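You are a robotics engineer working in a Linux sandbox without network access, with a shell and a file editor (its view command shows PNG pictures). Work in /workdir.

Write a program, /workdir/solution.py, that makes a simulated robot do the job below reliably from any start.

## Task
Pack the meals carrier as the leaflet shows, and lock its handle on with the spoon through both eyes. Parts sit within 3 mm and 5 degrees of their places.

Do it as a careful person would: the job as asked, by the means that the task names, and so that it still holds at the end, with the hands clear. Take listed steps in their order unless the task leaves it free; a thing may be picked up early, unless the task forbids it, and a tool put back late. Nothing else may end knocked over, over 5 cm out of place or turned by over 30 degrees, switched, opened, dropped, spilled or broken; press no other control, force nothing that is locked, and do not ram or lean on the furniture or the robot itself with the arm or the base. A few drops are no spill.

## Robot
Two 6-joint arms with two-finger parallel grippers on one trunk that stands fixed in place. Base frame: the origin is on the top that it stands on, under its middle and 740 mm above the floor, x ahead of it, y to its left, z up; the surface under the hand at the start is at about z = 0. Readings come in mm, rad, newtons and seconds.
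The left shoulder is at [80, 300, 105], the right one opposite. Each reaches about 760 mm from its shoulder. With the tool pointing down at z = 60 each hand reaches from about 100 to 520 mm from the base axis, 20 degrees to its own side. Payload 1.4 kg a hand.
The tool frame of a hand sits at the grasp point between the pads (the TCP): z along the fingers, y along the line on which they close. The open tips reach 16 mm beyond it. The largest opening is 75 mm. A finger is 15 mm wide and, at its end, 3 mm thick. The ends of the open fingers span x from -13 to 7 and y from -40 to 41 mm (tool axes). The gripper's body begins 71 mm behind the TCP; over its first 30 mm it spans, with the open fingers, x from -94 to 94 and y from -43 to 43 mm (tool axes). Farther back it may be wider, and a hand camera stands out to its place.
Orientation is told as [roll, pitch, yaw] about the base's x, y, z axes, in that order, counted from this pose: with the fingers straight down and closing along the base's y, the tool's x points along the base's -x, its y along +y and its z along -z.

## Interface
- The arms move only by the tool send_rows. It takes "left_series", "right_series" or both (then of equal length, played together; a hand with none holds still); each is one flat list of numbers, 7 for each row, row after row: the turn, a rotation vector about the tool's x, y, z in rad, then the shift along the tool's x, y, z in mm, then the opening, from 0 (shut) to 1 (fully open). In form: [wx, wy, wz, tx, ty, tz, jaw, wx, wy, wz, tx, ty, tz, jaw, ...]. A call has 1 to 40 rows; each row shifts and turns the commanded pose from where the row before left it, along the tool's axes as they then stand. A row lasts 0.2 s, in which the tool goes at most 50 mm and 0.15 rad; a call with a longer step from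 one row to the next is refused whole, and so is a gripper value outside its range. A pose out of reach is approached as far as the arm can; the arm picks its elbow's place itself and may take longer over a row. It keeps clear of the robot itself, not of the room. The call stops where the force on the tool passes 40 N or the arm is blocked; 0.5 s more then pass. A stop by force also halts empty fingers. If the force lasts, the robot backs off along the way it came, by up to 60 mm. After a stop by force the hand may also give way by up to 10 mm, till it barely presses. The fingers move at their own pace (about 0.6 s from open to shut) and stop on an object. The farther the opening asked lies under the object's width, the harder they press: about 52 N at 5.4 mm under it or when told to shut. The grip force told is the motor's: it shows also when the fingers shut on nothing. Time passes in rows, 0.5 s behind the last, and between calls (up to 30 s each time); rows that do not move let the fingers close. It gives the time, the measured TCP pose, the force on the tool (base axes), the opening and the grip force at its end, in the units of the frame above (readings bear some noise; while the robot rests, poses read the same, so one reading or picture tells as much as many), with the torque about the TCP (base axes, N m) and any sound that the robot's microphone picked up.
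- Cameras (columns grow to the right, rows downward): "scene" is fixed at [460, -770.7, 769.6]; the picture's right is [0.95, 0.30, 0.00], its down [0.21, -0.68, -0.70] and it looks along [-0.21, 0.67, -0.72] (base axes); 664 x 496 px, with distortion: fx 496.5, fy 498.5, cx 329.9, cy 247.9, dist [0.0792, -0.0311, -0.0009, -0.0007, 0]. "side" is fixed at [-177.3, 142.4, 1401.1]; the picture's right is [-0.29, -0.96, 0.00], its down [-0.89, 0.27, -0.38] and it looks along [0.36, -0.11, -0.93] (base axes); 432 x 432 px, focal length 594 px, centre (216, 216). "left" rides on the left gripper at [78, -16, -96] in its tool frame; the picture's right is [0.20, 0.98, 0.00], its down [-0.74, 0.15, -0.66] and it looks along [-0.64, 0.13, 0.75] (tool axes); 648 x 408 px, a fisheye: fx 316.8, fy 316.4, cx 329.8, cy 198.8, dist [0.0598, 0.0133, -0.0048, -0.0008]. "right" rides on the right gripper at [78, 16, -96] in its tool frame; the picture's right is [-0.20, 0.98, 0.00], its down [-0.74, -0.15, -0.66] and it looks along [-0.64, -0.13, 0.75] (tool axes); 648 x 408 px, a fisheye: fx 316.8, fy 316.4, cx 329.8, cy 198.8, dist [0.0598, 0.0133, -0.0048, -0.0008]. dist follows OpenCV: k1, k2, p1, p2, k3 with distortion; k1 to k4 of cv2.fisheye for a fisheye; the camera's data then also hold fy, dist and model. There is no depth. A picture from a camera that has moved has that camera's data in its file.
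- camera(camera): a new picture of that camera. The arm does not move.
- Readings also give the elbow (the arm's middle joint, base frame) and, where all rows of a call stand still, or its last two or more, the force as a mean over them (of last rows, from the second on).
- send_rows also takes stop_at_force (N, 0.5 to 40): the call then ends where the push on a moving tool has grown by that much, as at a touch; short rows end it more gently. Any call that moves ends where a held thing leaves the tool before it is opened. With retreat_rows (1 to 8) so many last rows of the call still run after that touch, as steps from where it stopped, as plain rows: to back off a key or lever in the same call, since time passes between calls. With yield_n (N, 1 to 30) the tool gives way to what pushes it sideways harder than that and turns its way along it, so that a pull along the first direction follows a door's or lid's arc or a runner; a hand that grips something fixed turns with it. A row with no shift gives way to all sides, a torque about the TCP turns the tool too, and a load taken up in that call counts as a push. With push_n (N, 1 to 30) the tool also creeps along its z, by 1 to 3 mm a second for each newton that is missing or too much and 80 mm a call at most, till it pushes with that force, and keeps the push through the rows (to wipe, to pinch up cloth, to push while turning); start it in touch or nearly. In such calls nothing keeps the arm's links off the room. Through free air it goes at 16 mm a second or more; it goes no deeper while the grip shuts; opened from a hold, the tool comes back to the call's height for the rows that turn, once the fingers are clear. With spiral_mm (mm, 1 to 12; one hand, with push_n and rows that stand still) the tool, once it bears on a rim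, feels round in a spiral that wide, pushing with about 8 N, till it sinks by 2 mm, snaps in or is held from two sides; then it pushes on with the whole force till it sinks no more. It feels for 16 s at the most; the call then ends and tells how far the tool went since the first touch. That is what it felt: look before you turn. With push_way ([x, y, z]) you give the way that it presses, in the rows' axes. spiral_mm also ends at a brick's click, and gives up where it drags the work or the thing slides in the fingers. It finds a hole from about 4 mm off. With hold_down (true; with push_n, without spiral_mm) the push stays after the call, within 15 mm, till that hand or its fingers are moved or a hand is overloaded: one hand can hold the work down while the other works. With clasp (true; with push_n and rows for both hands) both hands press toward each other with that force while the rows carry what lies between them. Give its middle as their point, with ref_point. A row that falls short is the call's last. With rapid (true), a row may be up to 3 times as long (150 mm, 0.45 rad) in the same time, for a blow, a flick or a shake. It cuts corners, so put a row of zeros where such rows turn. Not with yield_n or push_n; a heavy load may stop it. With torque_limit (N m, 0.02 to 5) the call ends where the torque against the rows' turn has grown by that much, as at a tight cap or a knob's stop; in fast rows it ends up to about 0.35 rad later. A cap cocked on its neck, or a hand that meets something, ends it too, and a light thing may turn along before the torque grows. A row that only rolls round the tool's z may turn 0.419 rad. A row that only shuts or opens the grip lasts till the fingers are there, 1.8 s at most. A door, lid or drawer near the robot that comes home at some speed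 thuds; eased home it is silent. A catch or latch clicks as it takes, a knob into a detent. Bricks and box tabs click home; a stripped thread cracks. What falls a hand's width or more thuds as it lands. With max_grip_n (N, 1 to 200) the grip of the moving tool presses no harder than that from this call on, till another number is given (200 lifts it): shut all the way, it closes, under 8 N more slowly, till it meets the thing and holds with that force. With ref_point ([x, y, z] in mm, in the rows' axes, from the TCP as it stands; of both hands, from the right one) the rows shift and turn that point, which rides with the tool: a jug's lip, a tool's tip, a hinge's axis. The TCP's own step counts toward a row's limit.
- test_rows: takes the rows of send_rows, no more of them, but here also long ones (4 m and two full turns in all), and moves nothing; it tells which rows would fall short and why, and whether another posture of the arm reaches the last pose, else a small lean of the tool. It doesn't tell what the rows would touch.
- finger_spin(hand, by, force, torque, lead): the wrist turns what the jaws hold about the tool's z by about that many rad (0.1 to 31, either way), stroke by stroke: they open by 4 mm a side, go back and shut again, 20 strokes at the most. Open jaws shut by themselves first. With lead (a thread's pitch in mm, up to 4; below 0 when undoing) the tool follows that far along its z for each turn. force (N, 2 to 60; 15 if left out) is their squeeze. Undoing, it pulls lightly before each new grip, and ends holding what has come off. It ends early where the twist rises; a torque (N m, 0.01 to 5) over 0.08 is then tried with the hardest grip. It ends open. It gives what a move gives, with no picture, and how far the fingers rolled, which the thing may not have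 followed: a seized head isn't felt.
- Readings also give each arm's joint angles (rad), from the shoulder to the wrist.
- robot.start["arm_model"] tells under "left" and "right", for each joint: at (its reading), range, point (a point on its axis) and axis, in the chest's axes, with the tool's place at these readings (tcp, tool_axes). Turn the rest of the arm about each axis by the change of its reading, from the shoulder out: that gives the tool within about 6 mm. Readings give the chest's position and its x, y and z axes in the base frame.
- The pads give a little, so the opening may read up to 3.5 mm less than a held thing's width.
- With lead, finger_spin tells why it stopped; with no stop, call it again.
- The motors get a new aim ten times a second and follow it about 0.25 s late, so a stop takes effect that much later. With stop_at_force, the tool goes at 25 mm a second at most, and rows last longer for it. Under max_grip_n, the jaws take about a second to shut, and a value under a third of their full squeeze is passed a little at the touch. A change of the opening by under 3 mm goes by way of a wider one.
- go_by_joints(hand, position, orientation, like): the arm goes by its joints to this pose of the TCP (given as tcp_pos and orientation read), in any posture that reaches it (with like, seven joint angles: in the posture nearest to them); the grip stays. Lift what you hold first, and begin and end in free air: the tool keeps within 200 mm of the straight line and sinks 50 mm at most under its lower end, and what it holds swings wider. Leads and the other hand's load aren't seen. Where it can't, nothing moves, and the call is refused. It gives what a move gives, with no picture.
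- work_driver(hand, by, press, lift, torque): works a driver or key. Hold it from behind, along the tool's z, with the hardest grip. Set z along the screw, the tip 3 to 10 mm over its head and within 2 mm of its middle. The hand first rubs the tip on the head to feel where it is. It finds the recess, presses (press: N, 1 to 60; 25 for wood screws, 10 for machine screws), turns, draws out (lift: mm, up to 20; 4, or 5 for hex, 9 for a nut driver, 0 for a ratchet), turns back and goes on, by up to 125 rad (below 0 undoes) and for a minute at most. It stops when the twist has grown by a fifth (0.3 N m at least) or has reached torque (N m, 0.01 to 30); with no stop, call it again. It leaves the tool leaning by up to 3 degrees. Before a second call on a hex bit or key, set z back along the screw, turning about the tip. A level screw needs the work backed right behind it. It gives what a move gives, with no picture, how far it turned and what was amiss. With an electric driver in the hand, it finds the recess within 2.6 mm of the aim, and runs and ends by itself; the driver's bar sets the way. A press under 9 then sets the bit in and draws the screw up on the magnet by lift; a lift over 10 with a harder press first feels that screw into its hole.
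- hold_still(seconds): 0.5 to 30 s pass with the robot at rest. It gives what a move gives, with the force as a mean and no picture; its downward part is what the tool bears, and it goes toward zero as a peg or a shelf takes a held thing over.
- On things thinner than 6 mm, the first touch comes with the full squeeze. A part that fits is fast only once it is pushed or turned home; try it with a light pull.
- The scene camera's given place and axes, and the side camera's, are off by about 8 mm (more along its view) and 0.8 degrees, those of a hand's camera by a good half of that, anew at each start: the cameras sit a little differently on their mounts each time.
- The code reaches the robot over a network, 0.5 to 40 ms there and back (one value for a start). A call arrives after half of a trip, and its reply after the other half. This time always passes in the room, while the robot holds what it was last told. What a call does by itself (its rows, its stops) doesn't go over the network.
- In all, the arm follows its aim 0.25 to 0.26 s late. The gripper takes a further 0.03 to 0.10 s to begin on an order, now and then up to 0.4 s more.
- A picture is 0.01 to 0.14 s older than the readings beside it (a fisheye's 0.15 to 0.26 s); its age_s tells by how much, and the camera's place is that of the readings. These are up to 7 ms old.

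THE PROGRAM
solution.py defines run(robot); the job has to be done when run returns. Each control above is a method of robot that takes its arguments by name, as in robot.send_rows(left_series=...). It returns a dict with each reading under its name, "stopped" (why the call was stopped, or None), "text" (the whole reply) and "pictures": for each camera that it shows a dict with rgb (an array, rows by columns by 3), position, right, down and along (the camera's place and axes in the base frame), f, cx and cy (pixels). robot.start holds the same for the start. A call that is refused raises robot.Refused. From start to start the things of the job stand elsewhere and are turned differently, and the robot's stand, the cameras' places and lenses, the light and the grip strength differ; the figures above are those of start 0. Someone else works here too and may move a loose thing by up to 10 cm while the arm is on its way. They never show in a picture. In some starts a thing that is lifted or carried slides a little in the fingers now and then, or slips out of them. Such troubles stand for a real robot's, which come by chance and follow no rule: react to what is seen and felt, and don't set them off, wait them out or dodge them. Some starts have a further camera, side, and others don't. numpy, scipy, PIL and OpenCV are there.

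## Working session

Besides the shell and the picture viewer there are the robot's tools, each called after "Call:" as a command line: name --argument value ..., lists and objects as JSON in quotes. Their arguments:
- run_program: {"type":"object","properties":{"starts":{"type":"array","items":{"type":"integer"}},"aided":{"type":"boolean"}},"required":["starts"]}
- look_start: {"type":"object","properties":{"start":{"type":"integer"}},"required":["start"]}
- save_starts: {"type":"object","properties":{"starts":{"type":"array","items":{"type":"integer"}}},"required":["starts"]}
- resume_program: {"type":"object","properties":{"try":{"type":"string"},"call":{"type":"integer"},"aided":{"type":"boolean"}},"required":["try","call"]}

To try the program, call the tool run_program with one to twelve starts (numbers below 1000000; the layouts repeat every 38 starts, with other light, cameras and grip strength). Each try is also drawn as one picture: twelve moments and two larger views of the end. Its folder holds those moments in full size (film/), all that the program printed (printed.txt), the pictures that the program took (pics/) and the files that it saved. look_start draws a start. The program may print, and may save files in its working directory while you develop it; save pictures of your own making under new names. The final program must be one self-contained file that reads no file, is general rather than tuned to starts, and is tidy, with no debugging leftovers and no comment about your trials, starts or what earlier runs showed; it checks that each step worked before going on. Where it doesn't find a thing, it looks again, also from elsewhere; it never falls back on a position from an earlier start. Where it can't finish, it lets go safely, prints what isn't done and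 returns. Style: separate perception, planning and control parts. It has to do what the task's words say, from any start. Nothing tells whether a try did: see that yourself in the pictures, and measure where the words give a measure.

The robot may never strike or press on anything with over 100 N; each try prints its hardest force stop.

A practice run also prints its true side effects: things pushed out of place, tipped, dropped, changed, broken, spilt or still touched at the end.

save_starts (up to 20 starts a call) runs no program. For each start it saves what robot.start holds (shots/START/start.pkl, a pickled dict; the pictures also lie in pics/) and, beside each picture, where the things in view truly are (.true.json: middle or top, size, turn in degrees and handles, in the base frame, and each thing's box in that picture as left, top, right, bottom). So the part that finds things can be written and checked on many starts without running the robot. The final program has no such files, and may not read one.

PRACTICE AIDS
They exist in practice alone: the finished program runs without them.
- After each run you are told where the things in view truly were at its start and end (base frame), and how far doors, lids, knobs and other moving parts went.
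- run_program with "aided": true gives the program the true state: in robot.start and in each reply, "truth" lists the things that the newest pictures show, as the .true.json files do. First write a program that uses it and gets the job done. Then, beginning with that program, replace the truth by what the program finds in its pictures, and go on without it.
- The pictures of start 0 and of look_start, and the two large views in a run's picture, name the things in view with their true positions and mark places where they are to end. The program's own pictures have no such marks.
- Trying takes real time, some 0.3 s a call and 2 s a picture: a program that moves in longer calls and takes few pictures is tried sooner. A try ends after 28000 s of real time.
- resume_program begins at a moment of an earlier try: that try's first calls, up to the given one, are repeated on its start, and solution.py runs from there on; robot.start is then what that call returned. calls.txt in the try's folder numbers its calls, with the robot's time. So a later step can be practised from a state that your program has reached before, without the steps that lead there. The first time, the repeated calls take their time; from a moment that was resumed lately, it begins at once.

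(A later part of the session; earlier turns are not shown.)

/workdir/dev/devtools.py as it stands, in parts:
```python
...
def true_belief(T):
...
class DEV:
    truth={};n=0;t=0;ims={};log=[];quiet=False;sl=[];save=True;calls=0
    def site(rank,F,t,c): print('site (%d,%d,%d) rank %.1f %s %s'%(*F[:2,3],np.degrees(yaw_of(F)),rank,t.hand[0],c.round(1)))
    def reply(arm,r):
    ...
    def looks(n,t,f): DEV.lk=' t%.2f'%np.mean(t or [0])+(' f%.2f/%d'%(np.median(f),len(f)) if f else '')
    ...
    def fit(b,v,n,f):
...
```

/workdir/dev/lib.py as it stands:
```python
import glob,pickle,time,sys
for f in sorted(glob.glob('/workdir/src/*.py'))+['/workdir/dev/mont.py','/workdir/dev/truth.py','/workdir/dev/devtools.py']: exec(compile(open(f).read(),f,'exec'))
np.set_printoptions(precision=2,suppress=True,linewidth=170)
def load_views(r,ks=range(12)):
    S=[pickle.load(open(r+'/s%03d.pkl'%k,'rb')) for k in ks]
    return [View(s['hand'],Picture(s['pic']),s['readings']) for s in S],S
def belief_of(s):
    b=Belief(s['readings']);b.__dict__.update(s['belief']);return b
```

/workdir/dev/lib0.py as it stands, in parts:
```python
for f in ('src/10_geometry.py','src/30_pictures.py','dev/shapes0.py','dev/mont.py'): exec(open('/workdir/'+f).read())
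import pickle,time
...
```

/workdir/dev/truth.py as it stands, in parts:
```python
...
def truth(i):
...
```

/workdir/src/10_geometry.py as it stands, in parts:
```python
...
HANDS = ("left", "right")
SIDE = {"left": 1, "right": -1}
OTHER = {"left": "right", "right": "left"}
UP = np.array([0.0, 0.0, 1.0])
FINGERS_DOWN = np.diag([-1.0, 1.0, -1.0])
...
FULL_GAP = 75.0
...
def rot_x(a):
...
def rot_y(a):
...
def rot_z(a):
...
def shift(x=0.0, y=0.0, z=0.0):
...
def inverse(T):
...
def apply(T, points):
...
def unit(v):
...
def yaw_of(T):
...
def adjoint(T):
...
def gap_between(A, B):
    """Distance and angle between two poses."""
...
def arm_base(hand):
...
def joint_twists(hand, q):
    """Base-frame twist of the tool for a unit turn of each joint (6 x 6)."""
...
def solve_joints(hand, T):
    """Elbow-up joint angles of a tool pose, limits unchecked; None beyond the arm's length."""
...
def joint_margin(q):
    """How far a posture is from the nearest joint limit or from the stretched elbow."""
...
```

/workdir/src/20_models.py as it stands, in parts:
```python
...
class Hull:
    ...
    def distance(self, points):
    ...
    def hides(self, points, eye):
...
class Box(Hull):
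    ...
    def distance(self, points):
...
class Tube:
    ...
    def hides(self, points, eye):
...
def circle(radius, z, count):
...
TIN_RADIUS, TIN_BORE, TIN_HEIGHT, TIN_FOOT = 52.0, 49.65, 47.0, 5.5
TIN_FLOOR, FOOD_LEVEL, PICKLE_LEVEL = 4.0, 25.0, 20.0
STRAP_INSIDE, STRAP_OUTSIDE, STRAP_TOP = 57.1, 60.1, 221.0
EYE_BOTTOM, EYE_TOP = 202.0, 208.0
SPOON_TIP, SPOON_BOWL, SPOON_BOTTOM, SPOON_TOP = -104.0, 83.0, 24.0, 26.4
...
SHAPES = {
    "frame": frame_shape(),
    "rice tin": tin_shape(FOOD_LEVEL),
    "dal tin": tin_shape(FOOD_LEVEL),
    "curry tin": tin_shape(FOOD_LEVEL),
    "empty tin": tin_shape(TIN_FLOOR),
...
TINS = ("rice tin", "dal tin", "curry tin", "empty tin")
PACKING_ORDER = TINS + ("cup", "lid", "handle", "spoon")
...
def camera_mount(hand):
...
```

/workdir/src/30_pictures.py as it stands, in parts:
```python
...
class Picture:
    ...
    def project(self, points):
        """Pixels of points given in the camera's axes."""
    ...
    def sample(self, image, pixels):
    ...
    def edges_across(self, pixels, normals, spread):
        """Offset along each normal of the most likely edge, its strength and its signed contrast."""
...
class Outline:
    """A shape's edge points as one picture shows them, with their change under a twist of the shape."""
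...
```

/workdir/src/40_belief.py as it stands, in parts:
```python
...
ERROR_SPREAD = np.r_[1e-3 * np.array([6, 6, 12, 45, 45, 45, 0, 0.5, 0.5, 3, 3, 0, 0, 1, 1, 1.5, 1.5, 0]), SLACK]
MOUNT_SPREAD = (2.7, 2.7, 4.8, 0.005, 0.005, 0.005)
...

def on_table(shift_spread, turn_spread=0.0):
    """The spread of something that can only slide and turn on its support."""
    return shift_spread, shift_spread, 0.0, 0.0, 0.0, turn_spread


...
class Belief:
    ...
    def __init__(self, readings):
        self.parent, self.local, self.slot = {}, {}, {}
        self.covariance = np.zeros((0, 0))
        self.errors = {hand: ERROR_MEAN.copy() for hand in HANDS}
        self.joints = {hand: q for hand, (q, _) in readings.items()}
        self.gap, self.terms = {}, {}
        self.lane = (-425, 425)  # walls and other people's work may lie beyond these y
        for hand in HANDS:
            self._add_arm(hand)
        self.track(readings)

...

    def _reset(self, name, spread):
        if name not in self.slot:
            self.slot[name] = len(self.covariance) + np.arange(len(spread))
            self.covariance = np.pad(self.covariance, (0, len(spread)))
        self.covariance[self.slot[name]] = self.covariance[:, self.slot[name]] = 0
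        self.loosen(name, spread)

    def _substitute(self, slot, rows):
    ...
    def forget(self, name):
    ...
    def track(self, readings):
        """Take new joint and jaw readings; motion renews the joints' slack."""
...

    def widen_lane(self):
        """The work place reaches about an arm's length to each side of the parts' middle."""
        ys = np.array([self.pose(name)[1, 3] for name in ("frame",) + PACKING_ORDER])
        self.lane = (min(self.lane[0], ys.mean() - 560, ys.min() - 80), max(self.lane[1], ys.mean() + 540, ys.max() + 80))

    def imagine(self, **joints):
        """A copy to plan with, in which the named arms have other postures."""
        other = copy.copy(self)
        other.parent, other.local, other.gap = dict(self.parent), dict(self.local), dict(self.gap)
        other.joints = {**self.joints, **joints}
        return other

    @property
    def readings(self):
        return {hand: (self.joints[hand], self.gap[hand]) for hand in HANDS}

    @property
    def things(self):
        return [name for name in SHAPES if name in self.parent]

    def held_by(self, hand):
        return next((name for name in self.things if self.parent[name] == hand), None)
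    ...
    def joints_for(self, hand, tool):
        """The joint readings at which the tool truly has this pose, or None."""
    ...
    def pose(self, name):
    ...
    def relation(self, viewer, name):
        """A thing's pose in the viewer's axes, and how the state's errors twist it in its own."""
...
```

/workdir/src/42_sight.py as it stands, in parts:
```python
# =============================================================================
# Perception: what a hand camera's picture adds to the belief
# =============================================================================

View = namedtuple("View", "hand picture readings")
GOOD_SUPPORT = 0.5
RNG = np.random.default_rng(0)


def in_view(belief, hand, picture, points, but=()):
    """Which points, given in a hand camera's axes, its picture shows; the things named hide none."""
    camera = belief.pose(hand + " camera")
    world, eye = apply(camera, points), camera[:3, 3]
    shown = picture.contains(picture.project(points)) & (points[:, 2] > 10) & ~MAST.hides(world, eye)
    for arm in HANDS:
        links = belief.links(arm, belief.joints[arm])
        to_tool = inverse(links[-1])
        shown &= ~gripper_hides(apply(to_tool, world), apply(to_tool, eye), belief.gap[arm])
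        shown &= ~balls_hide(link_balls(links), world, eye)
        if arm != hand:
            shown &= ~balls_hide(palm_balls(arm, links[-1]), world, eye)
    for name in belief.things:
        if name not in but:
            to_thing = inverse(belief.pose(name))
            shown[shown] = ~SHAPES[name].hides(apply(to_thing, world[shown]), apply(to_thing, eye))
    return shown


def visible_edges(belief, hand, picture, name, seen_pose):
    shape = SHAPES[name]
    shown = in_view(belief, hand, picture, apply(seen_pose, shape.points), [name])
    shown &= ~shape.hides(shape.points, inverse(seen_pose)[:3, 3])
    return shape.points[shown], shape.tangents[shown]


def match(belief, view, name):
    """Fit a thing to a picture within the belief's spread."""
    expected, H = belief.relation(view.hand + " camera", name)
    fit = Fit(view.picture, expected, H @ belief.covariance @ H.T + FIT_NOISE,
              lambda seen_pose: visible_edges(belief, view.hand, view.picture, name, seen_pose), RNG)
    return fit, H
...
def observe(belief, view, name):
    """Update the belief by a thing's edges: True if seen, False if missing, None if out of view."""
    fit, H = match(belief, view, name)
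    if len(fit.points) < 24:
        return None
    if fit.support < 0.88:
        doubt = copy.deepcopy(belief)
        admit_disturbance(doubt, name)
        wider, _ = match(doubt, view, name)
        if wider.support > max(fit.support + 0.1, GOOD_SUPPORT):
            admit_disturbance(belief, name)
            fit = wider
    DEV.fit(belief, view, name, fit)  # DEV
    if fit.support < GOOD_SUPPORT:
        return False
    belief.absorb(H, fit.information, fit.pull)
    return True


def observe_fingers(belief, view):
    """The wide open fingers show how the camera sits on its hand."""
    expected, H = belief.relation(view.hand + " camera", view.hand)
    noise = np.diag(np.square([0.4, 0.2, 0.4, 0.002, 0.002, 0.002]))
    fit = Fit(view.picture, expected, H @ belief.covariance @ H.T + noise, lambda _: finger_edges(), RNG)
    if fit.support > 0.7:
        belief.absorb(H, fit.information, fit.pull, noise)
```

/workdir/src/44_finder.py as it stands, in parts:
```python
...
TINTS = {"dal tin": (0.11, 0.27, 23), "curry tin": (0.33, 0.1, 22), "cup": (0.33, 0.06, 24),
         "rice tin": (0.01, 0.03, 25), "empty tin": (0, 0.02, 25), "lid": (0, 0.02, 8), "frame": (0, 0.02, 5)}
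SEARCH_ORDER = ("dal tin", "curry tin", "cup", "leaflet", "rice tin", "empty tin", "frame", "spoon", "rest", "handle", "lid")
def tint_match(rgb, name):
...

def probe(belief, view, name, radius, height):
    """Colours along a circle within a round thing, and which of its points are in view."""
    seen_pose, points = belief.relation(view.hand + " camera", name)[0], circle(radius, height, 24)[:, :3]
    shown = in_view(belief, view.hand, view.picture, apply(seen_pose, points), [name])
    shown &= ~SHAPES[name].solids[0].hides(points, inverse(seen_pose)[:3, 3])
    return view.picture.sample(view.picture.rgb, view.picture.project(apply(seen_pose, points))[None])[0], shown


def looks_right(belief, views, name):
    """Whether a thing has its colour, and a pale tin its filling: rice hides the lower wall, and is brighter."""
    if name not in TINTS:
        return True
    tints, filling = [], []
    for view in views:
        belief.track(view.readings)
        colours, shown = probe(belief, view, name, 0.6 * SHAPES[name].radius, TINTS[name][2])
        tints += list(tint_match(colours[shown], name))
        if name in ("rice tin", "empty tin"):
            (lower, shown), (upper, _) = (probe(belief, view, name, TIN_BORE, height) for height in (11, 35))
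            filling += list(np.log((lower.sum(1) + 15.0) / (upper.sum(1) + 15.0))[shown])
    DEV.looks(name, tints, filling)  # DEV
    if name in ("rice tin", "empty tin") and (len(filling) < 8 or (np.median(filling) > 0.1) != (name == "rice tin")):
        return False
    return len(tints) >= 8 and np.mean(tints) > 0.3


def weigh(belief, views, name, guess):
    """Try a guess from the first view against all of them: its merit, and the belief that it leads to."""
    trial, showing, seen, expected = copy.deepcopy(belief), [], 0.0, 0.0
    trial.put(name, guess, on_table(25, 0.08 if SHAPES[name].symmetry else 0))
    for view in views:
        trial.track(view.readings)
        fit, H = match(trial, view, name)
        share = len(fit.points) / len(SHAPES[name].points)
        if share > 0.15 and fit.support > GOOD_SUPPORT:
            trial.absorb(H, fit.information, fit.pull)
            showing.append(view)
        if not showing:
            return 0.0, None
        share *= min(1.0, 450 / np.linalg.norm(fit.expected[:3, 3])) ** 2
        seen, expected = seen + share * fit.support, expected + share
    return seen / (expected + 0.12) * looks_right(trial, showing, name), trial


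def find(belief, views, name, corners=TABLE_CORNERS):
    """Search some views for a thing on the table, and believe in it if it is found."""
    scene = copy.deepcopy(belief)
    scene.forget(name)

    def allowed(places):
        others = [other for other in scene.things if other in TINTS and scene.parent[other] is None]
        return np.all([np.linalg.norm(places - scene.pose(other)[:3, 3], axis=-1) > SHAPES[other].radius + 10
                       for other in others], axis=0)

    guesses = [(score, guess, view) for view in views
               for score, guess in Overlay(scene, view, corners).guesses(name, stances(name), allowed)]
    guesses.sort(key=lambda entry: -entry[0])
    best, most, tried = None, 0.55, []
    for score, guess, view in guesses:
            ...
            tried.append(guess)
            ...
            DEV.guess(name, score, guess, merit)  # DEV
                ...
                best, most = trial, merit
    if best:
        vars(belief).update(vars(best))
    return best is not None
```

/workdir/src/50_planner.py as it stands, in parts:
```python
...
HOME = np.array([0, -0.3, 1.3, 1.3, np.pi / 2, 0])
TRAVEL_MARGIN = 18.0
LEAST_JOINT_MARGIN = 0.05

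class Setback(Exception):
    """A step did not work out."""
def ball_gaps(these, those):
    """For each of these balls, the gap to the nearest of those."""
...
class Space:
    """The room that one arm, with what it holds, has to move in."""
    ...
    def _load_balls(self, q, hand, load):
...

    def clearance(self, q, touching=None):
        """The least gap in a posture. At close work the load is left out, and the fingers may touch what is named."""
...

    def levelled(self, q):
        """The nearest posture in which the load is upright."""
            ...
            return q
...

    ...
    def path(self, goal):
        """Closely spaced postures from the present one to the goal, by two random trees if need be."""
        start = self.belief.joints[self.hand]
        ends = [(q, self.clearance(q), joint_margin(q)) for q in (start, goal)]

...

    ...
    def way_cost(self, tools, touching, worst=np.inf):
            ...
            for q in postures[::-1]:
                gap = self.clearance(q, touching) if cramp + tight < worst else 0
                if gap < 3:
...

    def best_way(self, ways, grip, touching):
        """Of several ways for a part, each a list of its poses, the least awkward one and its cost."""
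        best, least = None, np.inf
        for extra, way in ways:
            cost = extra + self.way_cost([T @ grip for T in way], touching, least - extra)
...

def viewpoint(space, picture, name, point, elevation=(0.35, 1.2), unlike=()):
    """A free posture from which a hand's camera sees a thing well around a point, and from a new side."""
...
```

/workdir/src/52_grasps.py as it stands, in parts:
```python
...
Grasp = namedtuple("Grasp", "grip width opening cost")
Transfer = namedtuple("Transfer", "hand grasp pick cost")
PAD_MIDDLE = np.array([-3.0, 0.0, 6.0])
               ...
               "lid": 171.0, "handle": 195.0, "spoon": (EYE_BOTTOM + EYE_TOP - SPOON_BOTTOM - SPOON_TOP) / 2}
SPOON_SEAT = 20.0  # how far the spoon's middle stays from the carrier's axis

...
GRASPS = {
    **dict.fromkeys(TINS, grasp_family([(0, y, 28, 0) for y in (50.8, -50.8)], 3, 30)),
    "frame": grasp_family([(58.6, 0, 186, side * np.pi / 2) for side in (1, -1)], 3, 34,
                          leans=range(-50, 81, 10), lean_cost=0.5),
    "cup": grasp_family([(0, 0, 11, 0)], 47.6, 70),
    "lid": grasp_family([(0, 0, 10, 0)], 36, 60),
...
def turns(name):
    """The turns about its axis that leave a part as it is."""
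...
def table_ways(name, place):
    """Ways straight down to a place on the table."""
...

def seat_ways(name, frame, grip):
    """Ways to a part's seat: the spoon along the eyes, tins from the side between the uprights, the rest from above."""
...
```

```bash
cd /workdir && export OMP_NUM_THREADS=1 OPENBLAS_NUM_THREADS=1 && git init -q 2>/dev/null; cp -r src dev/src_v1; python - <<'E'
import re
def sub(f,a,b):
    s=open(f).read();assert a in s,(f,a);open(f,'w').write(s.replace(a,b))
def between(f,a,z,b):
    s=open(f).read();i=s.index(a);j=s.index(z,i) if z else len(s);open(f,'w').write(s[:i]+b+s[j:])
open('dev/ed.py','w').write('''def sub(f,a,b):
    f='/workdir/'+f;s=open(f).read();assert a in s,(f,a);open(f,'w').write(s.replace(a,b))
def between(f,a,z,b):
    f='/workdir/'+f;s=open(f).read();i=s.index(a);j=s.index(z,i) if z else len(s);open(f,'w').write(s[:i]+b+s[j:])
''')
f='src/44_finder.py'
between(f,'def probe(','def weigh(','''def looks_right(belief, views, name):
    """Whether a thing has its colour, and a pale tin its filling."""
    if name not in TINTS:
        return True
    tints, signs = [], []
    for view in views:
        belief.track(view.readings)
        picture, seen_pose = view.picture, belief.relation(view.hand + " camera", name)[0]

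        def shown(edges):
            return edges[in_view(belief, view.hand, picture, apply(seen_pose, edges[:, :3]), [name])
                         & ~SHAPES[name].solids[0].hides(edges[:, :3], inverse(seen_pose)[:3, 3])]

        face, floor = shown(circle(0.6 * SHAPES[name].radius, TINTS[name][2], 24)), shown(circle(TIN_BORE, 2.5, 36))
        floor = floor[(unit(floor[:, :3] - inverse(seen_pose)[:3, 3]) * unit(floor[:, :3])).sum(1) > 0.16]
        if len(face):
            tints += list(tint_match(picture.colours(apply(seen_pose, face[:, :3])), name))
        if len(floor):
            signs += list(bareness(picture, seen_pose, floor))
    DEV.looks(name, tints, signs)  # DEV
    if name in ("rice tin", "empty tin") and (len(signs) < 6 or (np.median(signs) > 0) != (name == "empty tin")):
        return False
    return len(tints) >= 8 and np.mean(tints) > 0.3


def bareness(picture, seen_pose, floor):
    """Positive where a tin shows its floor's sharp edge, negative where bright rice hides the lower wall."""
    outline = Outline(picture, seen_pose, floor[:, :3], floor[:, 3:])
    offset, strength, _ = picture.edges_across(outline.pixels, outline.normals, 0.8)
    lower, upper = (picture.colours(apply(seen_pose, floor[:, :3] + height * UP)).sum(1) + 15 for height in (8, 27))
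    return np.minimum(strength * (np.abs(offset) < 1.5), 12) / 6 - 1 - 6 * np.log(lower / upper)


''')
sub(f,'''    if best:
        vars(belief).update(vars(best))
    return best is not None
''','''    if best:
        best.track(belief.readings)
        vars(belief).update(vars(best))
    return best is not None


def map_table(belief, views):
    """Search the views for whatever is not known yet, and gauge the arms by all that is."""
    for view in views:
        observe_fingers(belief, view)
    for name in SEARCH_ORDER + SEARCH_ORDER[:3]:  # the first ones are sought before the arms are gauged
        if name not in belief.things:
            find(belief, views, name)
    # The first steps were linearised far from the truth: weigh all evidence anew from here.
    readings = belief.readings
    belief.doubt_all()
    for view in views:
        belief.track(view.readings)
        observe_fingers(belief, view)
        for name in SEARCH_ORDER:
            if name in belief.things:
                observe(belief, view, name)
    belief.track(readings)
''')
sub('src/30_pictures.py','''    @property
    def distances''','''    def colours(self, points):
        return self.sample(self.rgb, self.project(points)[None])[0].astype(float)

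    @property
    def distances''')
sub('src/42_sight.py','''hand."""
    expected, H = belief.relation(view.hand + " camera", view.hand)''','''hand."""
    if view.readings[view.hand][1] < FULL_GAP - 1:
        return
    expected, H = belief.relation(view.hand + " camera", view.hand)''')
f='src/40_belief.py'
between(f,'        self.lane = (-425','    def _reset(','''        self.room = UNSEEN_ROOM
        for hand in HANDS:
            self.parent.update({hand + " base": None, hand: hand + " base", hand + " camera": hand})
            self.local.update({hand + " base": pose(), hand + " camera": camera_mount(hand)})
        self.doubt_all()
        self.track(readings)

    def doubt_all(self):
        """Keep the estimates, but trust them no more than before the first picture."""
        for name in self.things:
            self._reset(name, on_table(5, 0.03 if SHAPES[name].symmetry else 0))
        for hand in HANDS:
            base = hand + " base"
            self._reset(base, (3, 3, 3, 0.005, 0.005, 0.005))
            self._reset(hand, ERROR_SPREAD)
            self._reset(hand + " camera", MOUNT_SPREAD)
            # An arm is zeroed in the middle of its work space: there the offsets hardly displace the tool.
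            middle = np.array([400, 300 * SIDE[hand], 110.0])
            twists = joint_twists(hand, solve_joints(hand, pose(FINGERS_DOWN, middle)))
            rows = np.zeros((6, len(self.covariance)))
            rows[:, self.slot[base]] = adjoint(pose(p=middle))
            rows[:3, self.slot[hand][:6]] = -(adjoint(pose(p=-middle)) @ twists)[:3]
            self._substitute(self.slot[base], rows)

''')
between(f,'    def widen_lane','    def imagine','''    def open_room(self):
        """Once all is found, the work place reaches about an arm's length to each side of the parts' middle."""
        ys = np.array([self.pose(name)[1, 3] for name in PARTS])
        self.room = Room(right=min(UNSEEN_ROOM.right, ys.mean() - 560, ys.min() - 80),
                         left=max(UNSEEN_ROOM.left, ys.mean() + 540, ys.max() + 80), far=740, floor=50, slop=0)

''')
sub(f,'''

def on_table(''','''
# The bounds of free travel, and by how much more an arm may be off while it is not gauged.
Room = namedtuple("Room", "right left far floor slop")
UNSEEN_ROOM = Room(right=-430, left=430, far=550, floor=STRAP_TOP + 20, slop=15)


def on_table(''')
sub(f,'''    @property
    def readings''','''    def with_thing(self, name, local, parent=None):
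        """A copy to plan with, in which a thing is elsewhere."""
        other = self.imagine()
        other.parent[name], other.local[name] = parent, local
        return other

    @property
    def readings''')
sub('src/20_models.py','MAST = ','PARTS = ("frame",) + PACKING_ORDER\nMAST = ')
sub('src/20_models.py','TIN_FLOOR, FOOD_LEVEL, PICKLE_LEVEL = 4.0,','TIN_FLOOR, FOOD_LEVEL, PICKLE_LEVEL = 5.0,')
f='src/50_planner.py'
between(f,'    def clearance(','    def levelled','''    def gaps(self, q, touching=None):
        """The gap to each bound and obstacle. At close work the load is left out and the fingers may touch what is named."""
        fingers, palm, links = self.balls(q, self.hand)
        hand = np.vstack([fingers, palm, self._load_balls(q, self.hand, self.load if touching is None else None)])
        balls, room = np.vstack([hand, links[4:]]), self.belief.room
        x, y, _, radius = balls.T
        bounds = [(hand[:, 2] - hand[:, 3]).min() - (room.floor if touching is None else -12),
                  (y - radius).min() - room.right, room.left - (y + radius).max(), room.far - (x + radius).max()]
        gaps = np.full(len(self.obstacles) + 2, OUT_OF_RANGE)
        gaps[-2:] = ball_gaps(balls, self.others).min() - 15, ball_gaps(hand, links[:12]).min() - 5
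        near = cdist(self.footprints[:, :2], balls[:, :2]) - radius < self.footprints[:, 2:] + OUT_OF_RANGE
        for k in np.flatnonzero(near.any(1)):
            name, shape, to_shape = self.obstacles[k]
            near[k, :len(fingers)] &= name not in (touching or ())
            gaps[k] = (shape.distance(apply(to_shape, balls[near[k], :3])) - radius[near[k]]).min(initial=OUT_OF_RANGE)
        return np.concatenate([bounds, gaps - room.slop])

    def roomy(self, q):
        return joint_margin(q) > 0.08 and self.gaps(q).min() > TRAVEL_MARGIN

''')
sub(f,'LEAST_JOINT_MARGIN = 0.05','OUT_OF_RANGE = 40.0\nLEAST_JOINT_MARGIN = 0.05')
between(f,'        ends = [(q, self.clearance','        trees =','''        ends = [(q, self.gaps(q)) for q in (start, goal)]
        least = min(0.03, joint_margin(start) - 0.005)

        def free(q):
            # Near the ends an obstacle may be as close as it is there.
            margins = np.min([gaps - 1.5 + 40 * np.abs(q - end).max() for end, gaps in ends], 0) if q is not None else 0
            return joint_margin(q) > least and (self.gaps(q) > np.minimum(margins, TRAVEL_MARGIN)).all()

''')
sub(f,'gap = self.clearance(q, touching) if','gap = self.gaps(q, touching).min() if')
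between(f,'def viewpoint(',None,'''def viewpoints(space, point, distance, elevation, count):
    """Random free postures from which a hand's camera has a point in the clear part of its picture."""
    belief, hand, found = space.belief, space.hand, []
    for _ in range(12000):
        back = rot_z(RNG.uniform(0, 2 * np.pi)) @ rot_y(-RNG.uniform(*elevation))
        axes = back @ rot_y(-np.pi / 2) @ rot_z(RNG.uniform(0, 2 * np.pi))
        camera = pose(axes @ rot_y(RNG.uniform(-0.6, 0.6)) @ rot_x(-RNG.uniform(0.1, 0.35)),
                      point + back[:, 0] * RNG.uniform(*distance))
        q = belief.joints_for(hand, camera @ inverse(belief.local[hand + " camera"]))
        if space.roomy(q) and abs(q[4] - np.pi / 2) < 1.1:
            found.append(q)
        if len(found) == count:
            break
    return found


def sharpness(belief, hand, picture, names, point):
    """The information that a hand camera's picture would give on how things lie to each other at a point."""
    covariance = 0.2**2 * np.eye(3)
    for name in names:
        T = belief.pose(name)
        seen_pose = inverse(belief.pose(hand + " camera")) @ T
        points, tangents = visible_edges(belief, hand, picture, name, seen_pose)
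        information = np.diag(np.array([4, 4, 4, 0.02, 0.02, 0.02]) ** -2.0)
        if len(points) > LEAST_POINTS + 4:
            across = Outline(picture, seen_pose, points, tangents).across
            information += across.T @ across * 12 / (len(points) + 60)
        lever = T[:3, :3] @ adjoint(pose(p=-apply(inverse(T), point)))[:3]
        covariance += lever @ np.linalg.solve(information, lever.T)
    return np.linalg.inv(covariance)


def watching_postures(space, picture, names, point):
    """Free postures, the best first, for a second view of how things lie to each other at a point."""
    belief, hand = space.belief, space.hand
    first_view = sharpness(belief, OTHER[hand], picture, names, point)

    def blur(q):
        information = 0.3 * first_view + sharpness(belief.imagine(**{hand: q}), hand, picture, names, point)
        return np.trace(np.linalg.inv(information)) * (1 + 0.15 * np.abs(q - belief.joints[hand]).max())

    return sorted(viewpoints(space, point, (140, 300), (0.3, 1.25), 90), key=blur)
''')
sub('src/42_sight.py','GOOD_SUPPORT = 0.5','GOOD_SUPPORT, LEAST_POINTS = 0.5, 24');sub('src/42_sight.py','len(fit.points) < 24','len(fit.points) < LEAST_POINTS')
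f='src/52_grasps.py'
between(f,'Transfer = ','SPOON_SEAT =','''Pick = namedtuple("Pick", "hand grasp way cost")
Transfer = namedtuple("Transfer", "pick delivery cost")
PAD_MIDDLE = np.array([-3.0, 0.0, 6.0])
CARRY_HEIGHT = 78.0
SEAT_HEIGHT = {"rice tin": 5.0, "dal tin": 47.0, "curry tin": 89.0, "empty tin": 131.0, "cup": 136.0,
               "lid": 173.0, "handle": 197.0, "spoon": (EYE_BOTTOM + EYE_TOP - SPOON_BOTTOM - SPOON_TOP) / 2}
STANDS_ON = {"dal tin": "rice tin", "curry tin": "dal tin", "empty tin": "curry tin", "cup": "empty tin", "lid": "empty tin"}
''')
between(f,'def seat_ways(',None,'''def seat_of(belief, name):
    """A part's seat in the frame's axes: midway between the axis and the middle of the tin that bears it."""
    below = STANDS_ON.get(name)
    middle = belief.local[below][:2, 3] / 2 if belief.parent.get(below) == "frame" else (0, 0)
    return shift(SPOON_SEAT, 0, SEAT_HEIGHT[name]) if name == "spoon" else shift(*middle, SEAT_HEIGHT[name])


def way_in(name, frame, end, grip):
    """The way to a pose in the frame: the spoon along the eyes, tins between the uprights, the rest from above."""
    if name == "spoon":
        stops = [end @ shift(STRAP_OUTSIDE + 20 - SPOON_TIP - abs(end[0, 3]))]
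    elif name in TINS:
        above = shift(z=max(34, CARRY_HEIGHT - end[2, 3])) @ end
        stops = [shift(y=100 * np.sign((end @ grip)[1, 3])) @ above, above]
    else:
        stops = [shift(z=max(16, STRAP_TOP + 16 - end[2, 3])) @ end]
    return [frame @ T for T in stops + [end]]


def delivery_ways(belief, name, grip, place):
    """Ways to a place on the table, or to the part's seat if there is no place."""
    if place is not None:
        return table_ways(name, place)
    frame, seat = belief.pose("frame"), seat_of(belief, name)
    ends = [turn @ seat for turn in turns("frame")] if name == "spoon" else [seat @ turn for turn in turns(name)]
    return [(0, way_in(name, frame, end, grip)) for end in ends]


def plan_picks(belief, name):
    """The best way to a part for each hand and grasp that can take it, the least awkward first."""
    picks = []
    for hand, grasp in itertools.product(HANDS, GRASPS[name]):
        scene = belief.imagine(**{OTHER[hand]: HOME})
        scene.gap[hand] = opening_for(belief, name, grasp)
        if belief.parent[name] == "frame":
            ways = [(0, way_in(name, belief.pose("frame"), belief.local[name] @ turn, grasp.grip)) for turn in turns(name)]
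        else:
            ways = table_ways(name, belief.pose(name))
        way, cost = Space(scene, hand).best_way(ways, grasp.grip, [name])
        if way:
            picks.append(Pick(hand, grasp, way, cost + grasp.cost))
    return sorted(picks, key=lambda pick: pick.cost)


def opening_for(belief, name, grasp):
    """In the frame there is room to open the fingers only a little."""
    return grasp.width + 12 if belief.parent[name] == "frame" else grasp.opening


def after_pick(belief, name, pick):
    """The space of the hand that has lifted a part."""
    q = belief.joints_for(pick.hand, pick.way[0] @ pick.grasp.grip)
    scene = belief.imagine(**{pick.hand: q, OTHER[pick.hand]: HOME}).with_thing(name, inverse(pick.grasp.grip), pick.hand)
    scene.gap[pick.hand] = pick.grasp.width + 10
    return Space(scene, pick.hand)


def plan_transfer(belief, name, place=None, picks=None):
    """The pick and the delivery that best bring a part to a place on the table, or else to its seat."""
    best = Transfer(None, None, np.inf)
    for pick in plan_picks(belief, name) if picks is None else picks:
        if pick.cost < best.cost:
            ways = delivery_ways(belief, name, pick.grasp.grip, place)
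            way, cost = after_pick(belief, name, pick).best_way(ways, pick.grasp.grip, [], best.cost - pick.cost)
            if way:
                best = Transfer(pick, way, pick.cost + cost)
    return best


def plan_whole_transfer(belief, name, place):
    """As plan_transfer, but also making sure of a path between the pick and the delivery."""
    picks = plan_picks(belief, name)
    for _ in range(5):
        pick, delivery, _ = transfer = plan_transfer(belief, name, place, picks)
        if pick is None:
            break
        try:
            after_pick(belief, name, pick).path(belief.joints_for(pick.hand, delivery[0] @ pick.grasp.grip))
            return transfer
        except Setback:
            tool = pick.way[-1] @ pick.grasp.grip
            picks = [other for other in picks
                     if other.hand != pick.hand or gap_between(other.way[-1] @ other.grasp.grip, tool)[1] > 0.3]
    raise Setback(f"no hand can bring the {name} to its place")
''')
sub('src/50_planner.py','''    def best_way(self, ways, grip, touching):
        """Of several ways for a part, each a list of its poses, the least awkward one and its cost."""
        best, least = None, np.inf
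''','''    def best_way(self, ways, grip, touching, least=np.inf):
        """Of several ways for a part, each a list of its poses, the least awkward one and its cost."""
        best = None
''')
open('src/54_layout.py','w').write('''# =============================================================================
# Planning: where the frame should stand, and what has to make room for it
# =============================================================================

MOVE_COST = 1.2  # of one more pick and set-down, against the awkwardness of a way
EASY = 4.5
ELBOW_ROOM = 16.0


def table_gaps(belief, name, places):
    """For each other thing, the gap that a part would leave to it at each of these places."""
    distances = {"robot": cdist(places[:, :2], [(0, 0)] + [arm_base(hand)[:2] for hand in HANDS]).min(1) - 70}
    for other in belief.things:
        if other != name and belief.parent[other] is None:
            to_other = inverse(belief.pose(other))
            distances[other] = np.min([SHAPES[other].distance(apply(to_other, places + z * UP)) for z in (3, 7, 25)], 0)
    return {other: distance - SHAPES[name].radius for other, distance in distances.items()}


def spread_out(places, costs, apart):
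    """Indices of the cheapest places that lie apart from each other."""
    chosen = []
    for k in np.argsort(costs)[:np.isfinite(costs).sum()]:
        if not chosen or np.linalg.norm(places[chosen] - places[k], axis=1).min() > apart:
            chosen.append(k)
    return chosen


def free_spots(belief, name, site=None):
    """Poses at which a part may stand for a while, near ones first, all clear of a site for the frame."""
    here = belief.pose(name)
    places = np.array(list(itertools.product(range(150, 531, 15), np.arange(belief.room.right + 90, belief.room.left - 90, 15), [0])))
    gaps = np.min(list(table_gaps(belief, name, places).values()), 0)
    costs = np.linalg.norm(places - here[:3, 3], axis=1) + 4 * np.maximum(0, 45 - gaps)
    if site is not None:
        gaps = np.minimum(gaps, np.linalg.norm(places - site[:3, 3], axis=1) - SHAPES[name].radius - 95)
    chosen = spread_out(places, np.where(gaps > ELBOW_ROOM, costs, np.inf), 55)
    yaws = yaw_of(here) + np.radians([0, 30, -30, 60, -60, 90] if SHAPES[name].symmetry else [0])
    return [pose(rot_z(yaw), places[k]) for k in chosen[:14] for yaw in yaws]


def plan_stopover(belief, name, place=None):
    """Where to put a part down on its way, None if one transfer does better, and the cost of it all."""
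    picks = plan_picks(belief, name)
    best, least = None, plan_transfer(belief, name, place, picks).cost
    if least > EASY and name != "spoon" and belief.parent[name] is None:
        for spot in free_spots(belief, name):
            cost = MOVE_COST + plan_transfer(belief, name, spot, picks).cost
            if cost < least - 1:
                cost += plan_transfer(belief.with_thing(name, spot), name, place).cost
                if cost < least:
                    best, least = spot, cost
                if least < EASY:
                    break
    return best, least


def plan_clearing(belief, site, blockers):
    """The moves, each a name and a pose, that bring the frame to a site; their costs; and the scene after them."""
    moves, costs = [], []
    for name in blockers:
        picks = plan_picks(belief, name)
        options = [(plan_transfer(belief, name, spot, picks).cost + 0.03 * k, spot)
                   for k, spot in enumerate(free_spots(belief, name, site))]
        cost, spot = min(options, key=lambda option: option[0], default=(np.inf, site))
        moves, costs, belief = moves + [(name, spot)], costs + [cost], belief.with_thing(name, spot)
    stopover, cost = plan_stopover(belief, "frame", site)
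    moves += [("frame", place) for place in (stopover, site) if place is not None]
    return moves, costs + [cost], belief.with_thing("frame", site)


def packing_costs(belief):
    """How awkward each part is to pack with the frame where it stands."""
    for name in PACKING_ORDER:
        yield min(20.0, plan_stopover(belief, name)[1])
        belief = belief.with_thing(name, seat_of(belief, name), "frame")


def frame_sites(belief):
    """Poses for the frame at which the handle and the spoon can be fitted, each with a rank and what is in the way."""
    bare = belief.imagine()
    for name in PARTS[:-2]:
        bare.forget(name)
    picks = {name: plan_picks(bare, name) for name in ("spoon", "handle")}
    places = np.array(list(itertools.product(range(180, 481, 10), range(-200, 301, 10), [0])))
    gaps = table_gaps(belief, "frame", places)
    crowding = np.zeros(len(places))
    for name, gap in gaps.items():
        removal = 1.5 * MOVE_COST if name in PACKING_ORDER[:-1] else np.inf
        crowding += np.where(gap > ELBOW_ROOM, 1.5 * np.maximum(0, 1 - gap / 60) ** 2, removal)
    sites = []
    for k in spread_out(places, crowding, 38) if picks["spoon"] else []:
        reach, options = places[k] - arm_base(picks["spoon"][0].hand), []
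        for turn in (-0.4, -0.15, 0.1, 0.35, 0.7):
            site = pose(rot_z(np.arctan2(reach[1], reach[0]) + turn), places[k])
            scene = bare.with_thing("frame", site)
            cost = plan_transfer(scene, "spoon", picks=picks["spoon"]).cost
            if cost < np.inf:
                options.append((cost + min(EASY, plan_transfer(scene, "handle", picks=picks["handle"]).cost), site))
        if options:
            cost, site = min(options, key=lambda option: option[0])
            sites.append((cost + crowding[k], site, [name for name, gap in gaps.items() if gap[k] <= ELBOW_ROOM]))
    return sorted(sites, key=lambda site: site[0])


def plan_layout(belief):
    """The moves after which the frame stands, and is turned, so that the hands can do every step."""
    costs = list(packing_costs(belief))
    best, least = [], np.linalg.norm(costs) + sum(costs[-2:]) - MOVE_COST
    DEV.site(least, [], costs)  # DEV
    for count, (rank, site, blockers) in enumerate(frame_sites(belief)[:20]):
        if least < 4 + 1.2 * count or least < rank + 1.5:
            break
        moves, costs, scene = plan_clearing(belief, site, blockers)
        for cost in packing_costs(scene):
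            costs.append(cost)
            if rank + np.linalg.norm(costs) > least:
                break
        else:
            best, least = moves, rank + np.linalg.norm(costs)
        DEV.site(rank + np.linalg.norm(costs), moves, costs)  # DEV
    return best
''')
s=open('dev/devtools.py').read();i=s.index('    def site(');j=s.index('\n',i)
s=s[:i]+"    sites=[]\n    def site(tot,m,c): DEV.sites.append((tot,'tot %.1f %s %s'%(tot,' '.join('%s(%d,%d,%d)'%(n[:5],*T[:2,3],np.degrees(yaw_of(T))) for n,T in m),np.round(c,1))))"+s[j:]
open('dev/devtools.py','w').write(s)
E
cd dev; cat > sites.py <<'E'
from lib import *
for i in eval(sys.argv[1]):
    T=truth(i)
    if 'leaflet' not in T: T['leaflet']=dict(centre=[657,281,133],yaw=-95)
    b=true_belief(T);DEV.sites=[];t=time.time();m=plan_layout(b)
    print(i,min(DEV.sites)[1],len(DEV.sites),'%.0fs'%(time.time()-t),flush=True);pickle.dump((b.__dict__,m),open('/tmp/layout%d.pkl'%i,'wb'))
E
(timeout 560 python sites.py '[1,4,5,7,9,15]' > o1 2>&1 & timeout 560 python sites.py '[21,22,24,31,32,34]' >o2 2>&1; wait); cat o1 o2
```

```text
Traceback (most recent call last):
  File "/workdir/dev/sites.py", line 5, in <module>
    b=true_belief(T);DEV.sites=[];t=time.time();m=plan_layout(b)
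  File "/workdir/dev/devtools.py", line 9, in true_belief
    if T: b.widen_lane()
          ^^^^^^^^^^^^
AttributeError: 'Belief' object has no attribute 'widen_lane'
Traceback (most recent call last):
  File "/workdir/dev/sites.py", line 5, in <module>
    b=true_belief(T);DEV.sites=[];t=time.time();m=plan_layout(b)
  File "/workdir/dev/devtools.py", line 9, in true_belief
    if T: b.widen_lane()
          ^^^^^^^^^^^^
AttributeError: 'Belief' object has no attribute 'widen_lane'
```

```bash
cd /workdir && ls && ls src dev && wc -l src/*.py && cat build.py && cat src/0*.py src/10_geometry.py
```

```text
build.py
dev
pics
runs
shots
solution.py
src
start0
dev:
a.png
aided.py
aided_maps.pkl
all.txt
b.png
c.png
cam0.py
cams20.pkl
cams5.pkl
d.png
devtools.py
dims.pkl
dims5.pkl
ed.py
exp.py
expl.py
findtest.py
kin.py
leaf.png
lib.py
lib0.py
mont.py
o1
o2
off1.py
off2.py
off2b.py
off3.py
off4.py
off_004_start5.pkl
off_006_start20.pkl
scenes0.png
scenes12.png
scenes24.png
scenes36.png
shapes0.py
sites.py
src_v1
survey_opt.py
t.py
t2.py
truth.py

src:
10_geometry.py
20_models.py
30_pictures.py
40_belief.py
42_sight.py
44_finder.py
50_planner.py
52_grasps.py
54_layout.py
60_control.py
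70_job.py
  186 src/10_geometry.py
  245 src/20_models.py
  192 src/30_pictures.py
  188 src/40_belief.py
   79 src/42_sight.py
  178 src/44_finder.py
  207 src/50_planner.py
  142 src/52_grasps.py
  122 src/54_layout.py
  121 src/60_control.py
  207 src/70_job.py
 1867 total
import glob,sys,re
mode=sys.argv[1] if len(sys.argv)>1 else 'dev'
src=''.join(open(f).read().rstrip('\n')+'\n\n\n' for f in sorted(glob.glob('/workdir/src/*.py'))).rstrip('\n')+'\n'
if mode=='final':
    src=''.join(l for l in src.splitlines(True) if not l.rstrip().endswith('# DEV'))
else:
    src+='\n\n'+open('/workdir/dev/devtools.py').read()
    for f in sys.argv[2:]: src+='\n\n'+open(f).read()
open('/workdir/solution.py','w').write(src)
print(mode,len(src.splitlines()),'lines')
import copy
import itertools
from collections import namedtuple

import cv2
import numpy as np
from scipy.spatial import ConvexHull
from scipy.spatial.distance import cdist
from scipy.spatial.transform import Rotation

# =============================================================================
# Geometry and kinematics (mm, rad; poses are 4 x 4, twists are shift then turn)
# =============================================================================

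HANDS = ("left", "right")
SIDE = {"left": 1, "right": -1}
OTHER = {"left": "right", "right": "left"}
UP = np.array([0.0, 0.0, 1.0])
FINGERS_DOWN = np.diag([-1.0, 1.0, -1.0])
JOINT_LOW = np.array([-2.583, -1.536, 0.035, -1.536, 0.035, -2.059])
JOINT_HIGH = np.array([3.019, 2.059, 3.054, 1.536, 3.107, 2.059])
FULL_GAP = 75.0


def rot(vector):
    return cv2.Rodrigues(np.asarray(vector, float))[0]


def rotvec(R):
    return cv2.Rodrigues(np.ascontiguousarray(R, float))[0].ravel()


def rot_x(a):
    c, s = np.cos(a), np.sin(a)
    return np.array([[1, 0, 0], [0, c, -s], [0, s, c]])


def rot_y(a):
    c, s = np.cos(a), np.sin(a)
    return np.array([[c, 0, s], [0, 1, 0], [-s, 0, c]])


def rot_z(a):
    c, s = np.cos(a), np.sin(a)
    return np.array([[c, -s, 0], [s, c, 0], [0, 0, 1]])


def pose(R=None, p=(0, 0, 0)):
    T = np.eye(4)
    if R is not None:
        T[:3, :3] = R
    T[:3, 3] = p
    return T


def shift(x=0.0, y=0.0, z=0.0):
    return pose(p=(x, y, z))


def inverse(T):
    return pose(T[:3, :3].T, -T[:3, :3].T @ T[:3, 3])


def apply(T, points):
    return np.asarray(points, float) @ T[:3, :3].T + T[:3, 3]


def unit(v):
    return v / np.maximum(np.linalg.norm(v, axis=-1, keepdims=True), 1e-12)


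def wrap(angle, period=2 * np.pi):
    return (angle + period / 2) % period - period / 2


def yaw_of(T):
    return np.arctan2(T[1, 0], T[0, 0])


def tilt_of(T):
    return np.arccos(np.clip(T[2, 2], -1, 1))


def skew(v):
    return np.array([[0, -v[2], v[1]], [v[2], 0, -v[0]], [-v[1], v[0], 0]])


def screw_matrix(turn):
    angle, K = max(np.linalg.norm(turn), 1e-4), skew(turn)
    return np.eye(3) + (1 - np.cos(angle)) / angle**2 * K + (angle - np.sin(angle)) / angle**3 * K @ K


def exp_twist(twist):
    return pose(rot(twist[3:]), screw_matrix(twist[3:]) @ twist[:3])


def log_pose(T):
    turn = rotvec(T[:3, :3])
    return np.r_[np.linalg.solve(screw_matrix(turn), T[:3, 3]), turn]


def adjoint(T):
    A = np.zeros((6, 6))
    A[:3, :3] = A[3:, 3:] = T[:3, :3]
    A[:3, 3:] = skew(T[:3, 3]) @ T[:3, :3]
    return A


def gap_between(A, B):
    """Distance and angle between two poses."""
    cosine = (np.sum(A[:3, :3] * B[:3, :3]) - 1) / 2
    return np.linalg.norm(A[:3, 3] - B[:3, 3]), np.arccos(np.clip(cosine, -1, 1))


def blend(A, B, t):
    R = A[:3, :3] @ rot(t * rotvec(A[:3, :3].T @ B[:3, :3]))
    return pose(R, A[:3, 3] + t * (B[:3, 3] - A[:3, 3]))


def straight(A, B, step, turn=0.1):
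    """Poses along the straight way from A (left out) to B."""
    distance, angle = gap_between(A, B)
    count = max(1, int(np.ceil(max(distance / step, angle / turn))))
    return [blend(A, B, k / count) for k in range(1, count + 1)]


def arm_base(hand):
    return np.array([60.0, 300.0 * SIDE[hand], 105.0])


def link_poses(hand, q):
    """Poses of the six links and of the tool."""
    s = SIDE[hand]
    steps = (
        pose(rot_z(-s * q[0]), arm_base(hand)),
        pose(rot_y(q[1]), (20, 0, 0)),
        pose(rot_y(q[2]), (0, 0, 264)),
        pose(rot_y(q[3]), (-60, 0, 245)),
        pose(rot_x(-s * (q[4] - np.pi / 2)), (0, 0, 74)),
        pose(rot_z(-s * q[5])),
        shift(44, 0, 166.3),
    )
    return list(itertools.accumulate(steps, np.matmul))


def tool_pose(hand, q):
    return link_poses(hand, q)[-1]


def joint_twists(hand, q):
    """Base-frame twist of the tool for a unit turn of each joint (6 x 6)."""
    s, links = SIDE[hand], link_poses(hand, q)
    columns = zip(links, (2, 1, 1, 1, 0, 2), (-s, 1, 1, 1, -s, -s))
    axes = np.array([T[:3, k] * sign for T, k, sign in columns])
    origins = np.array([T[:3, 3] for T in links[:6]])
    return np.hstack([np.cross(origins, axes), axes]).T


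def solve_joints(hand, T):
    """Elbow-up joint angles of a tool pose, limits unchecked; None beyond the arm's length."""
    s = SIDE[hand]
    wrist = apply(T, (-44, 0, -166.3)) - arm_base(hand)
    swing = np.arctan2(wrist[1], wrist[0])
    R = rot_z(-swing) @ T[:3, :3]
    lean = -np.arcsin(np.clip(R[1, 2], -1, 1))
    pitch = np.arctan2(R[0, 2], R[2, 2]) % (2 * np.pi)
    roll = yaw_of(rot_x(-lean) @ rot_y(-pitch) @ R)
    out = np.hypot(wrist[0], wrist[1]) - 20 - 74 * np.sin(pitch)
    up = wrist[2] - 74 * np.cos(pitch)
    upper, fore = 264.0, np.hypot(60, 245)
    cosine = (out**2 + up**2 - upper**2 - fore**2) / (2 * upper * fore)
    if abs(cosine) > 0.99:
        return None
    bend = np.arccos(cosine)
    shoulder = np.arctan2(out, up) - np.arctan2(fore * np.sin(bend), upper + fore * cosine)
    elbow = bend + np.arctan2(60, 245)
    return np.array([-s * swing, shoulder, elbow, pitch - shoulder - elbow, np.pi / 2 - s * lean, -s * roll])


def joint_margin(q):
    """How far a posture is from the nearest joint limit or from the stretched elbow."""
    if q is None:
        return -1.0
    return min((q - JOINT_LOW).min(), (JOINT_HIGH - q).min(), (q[2] - 0.45) / 2)

cat: 'src/0*.py': No such file or directory
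```

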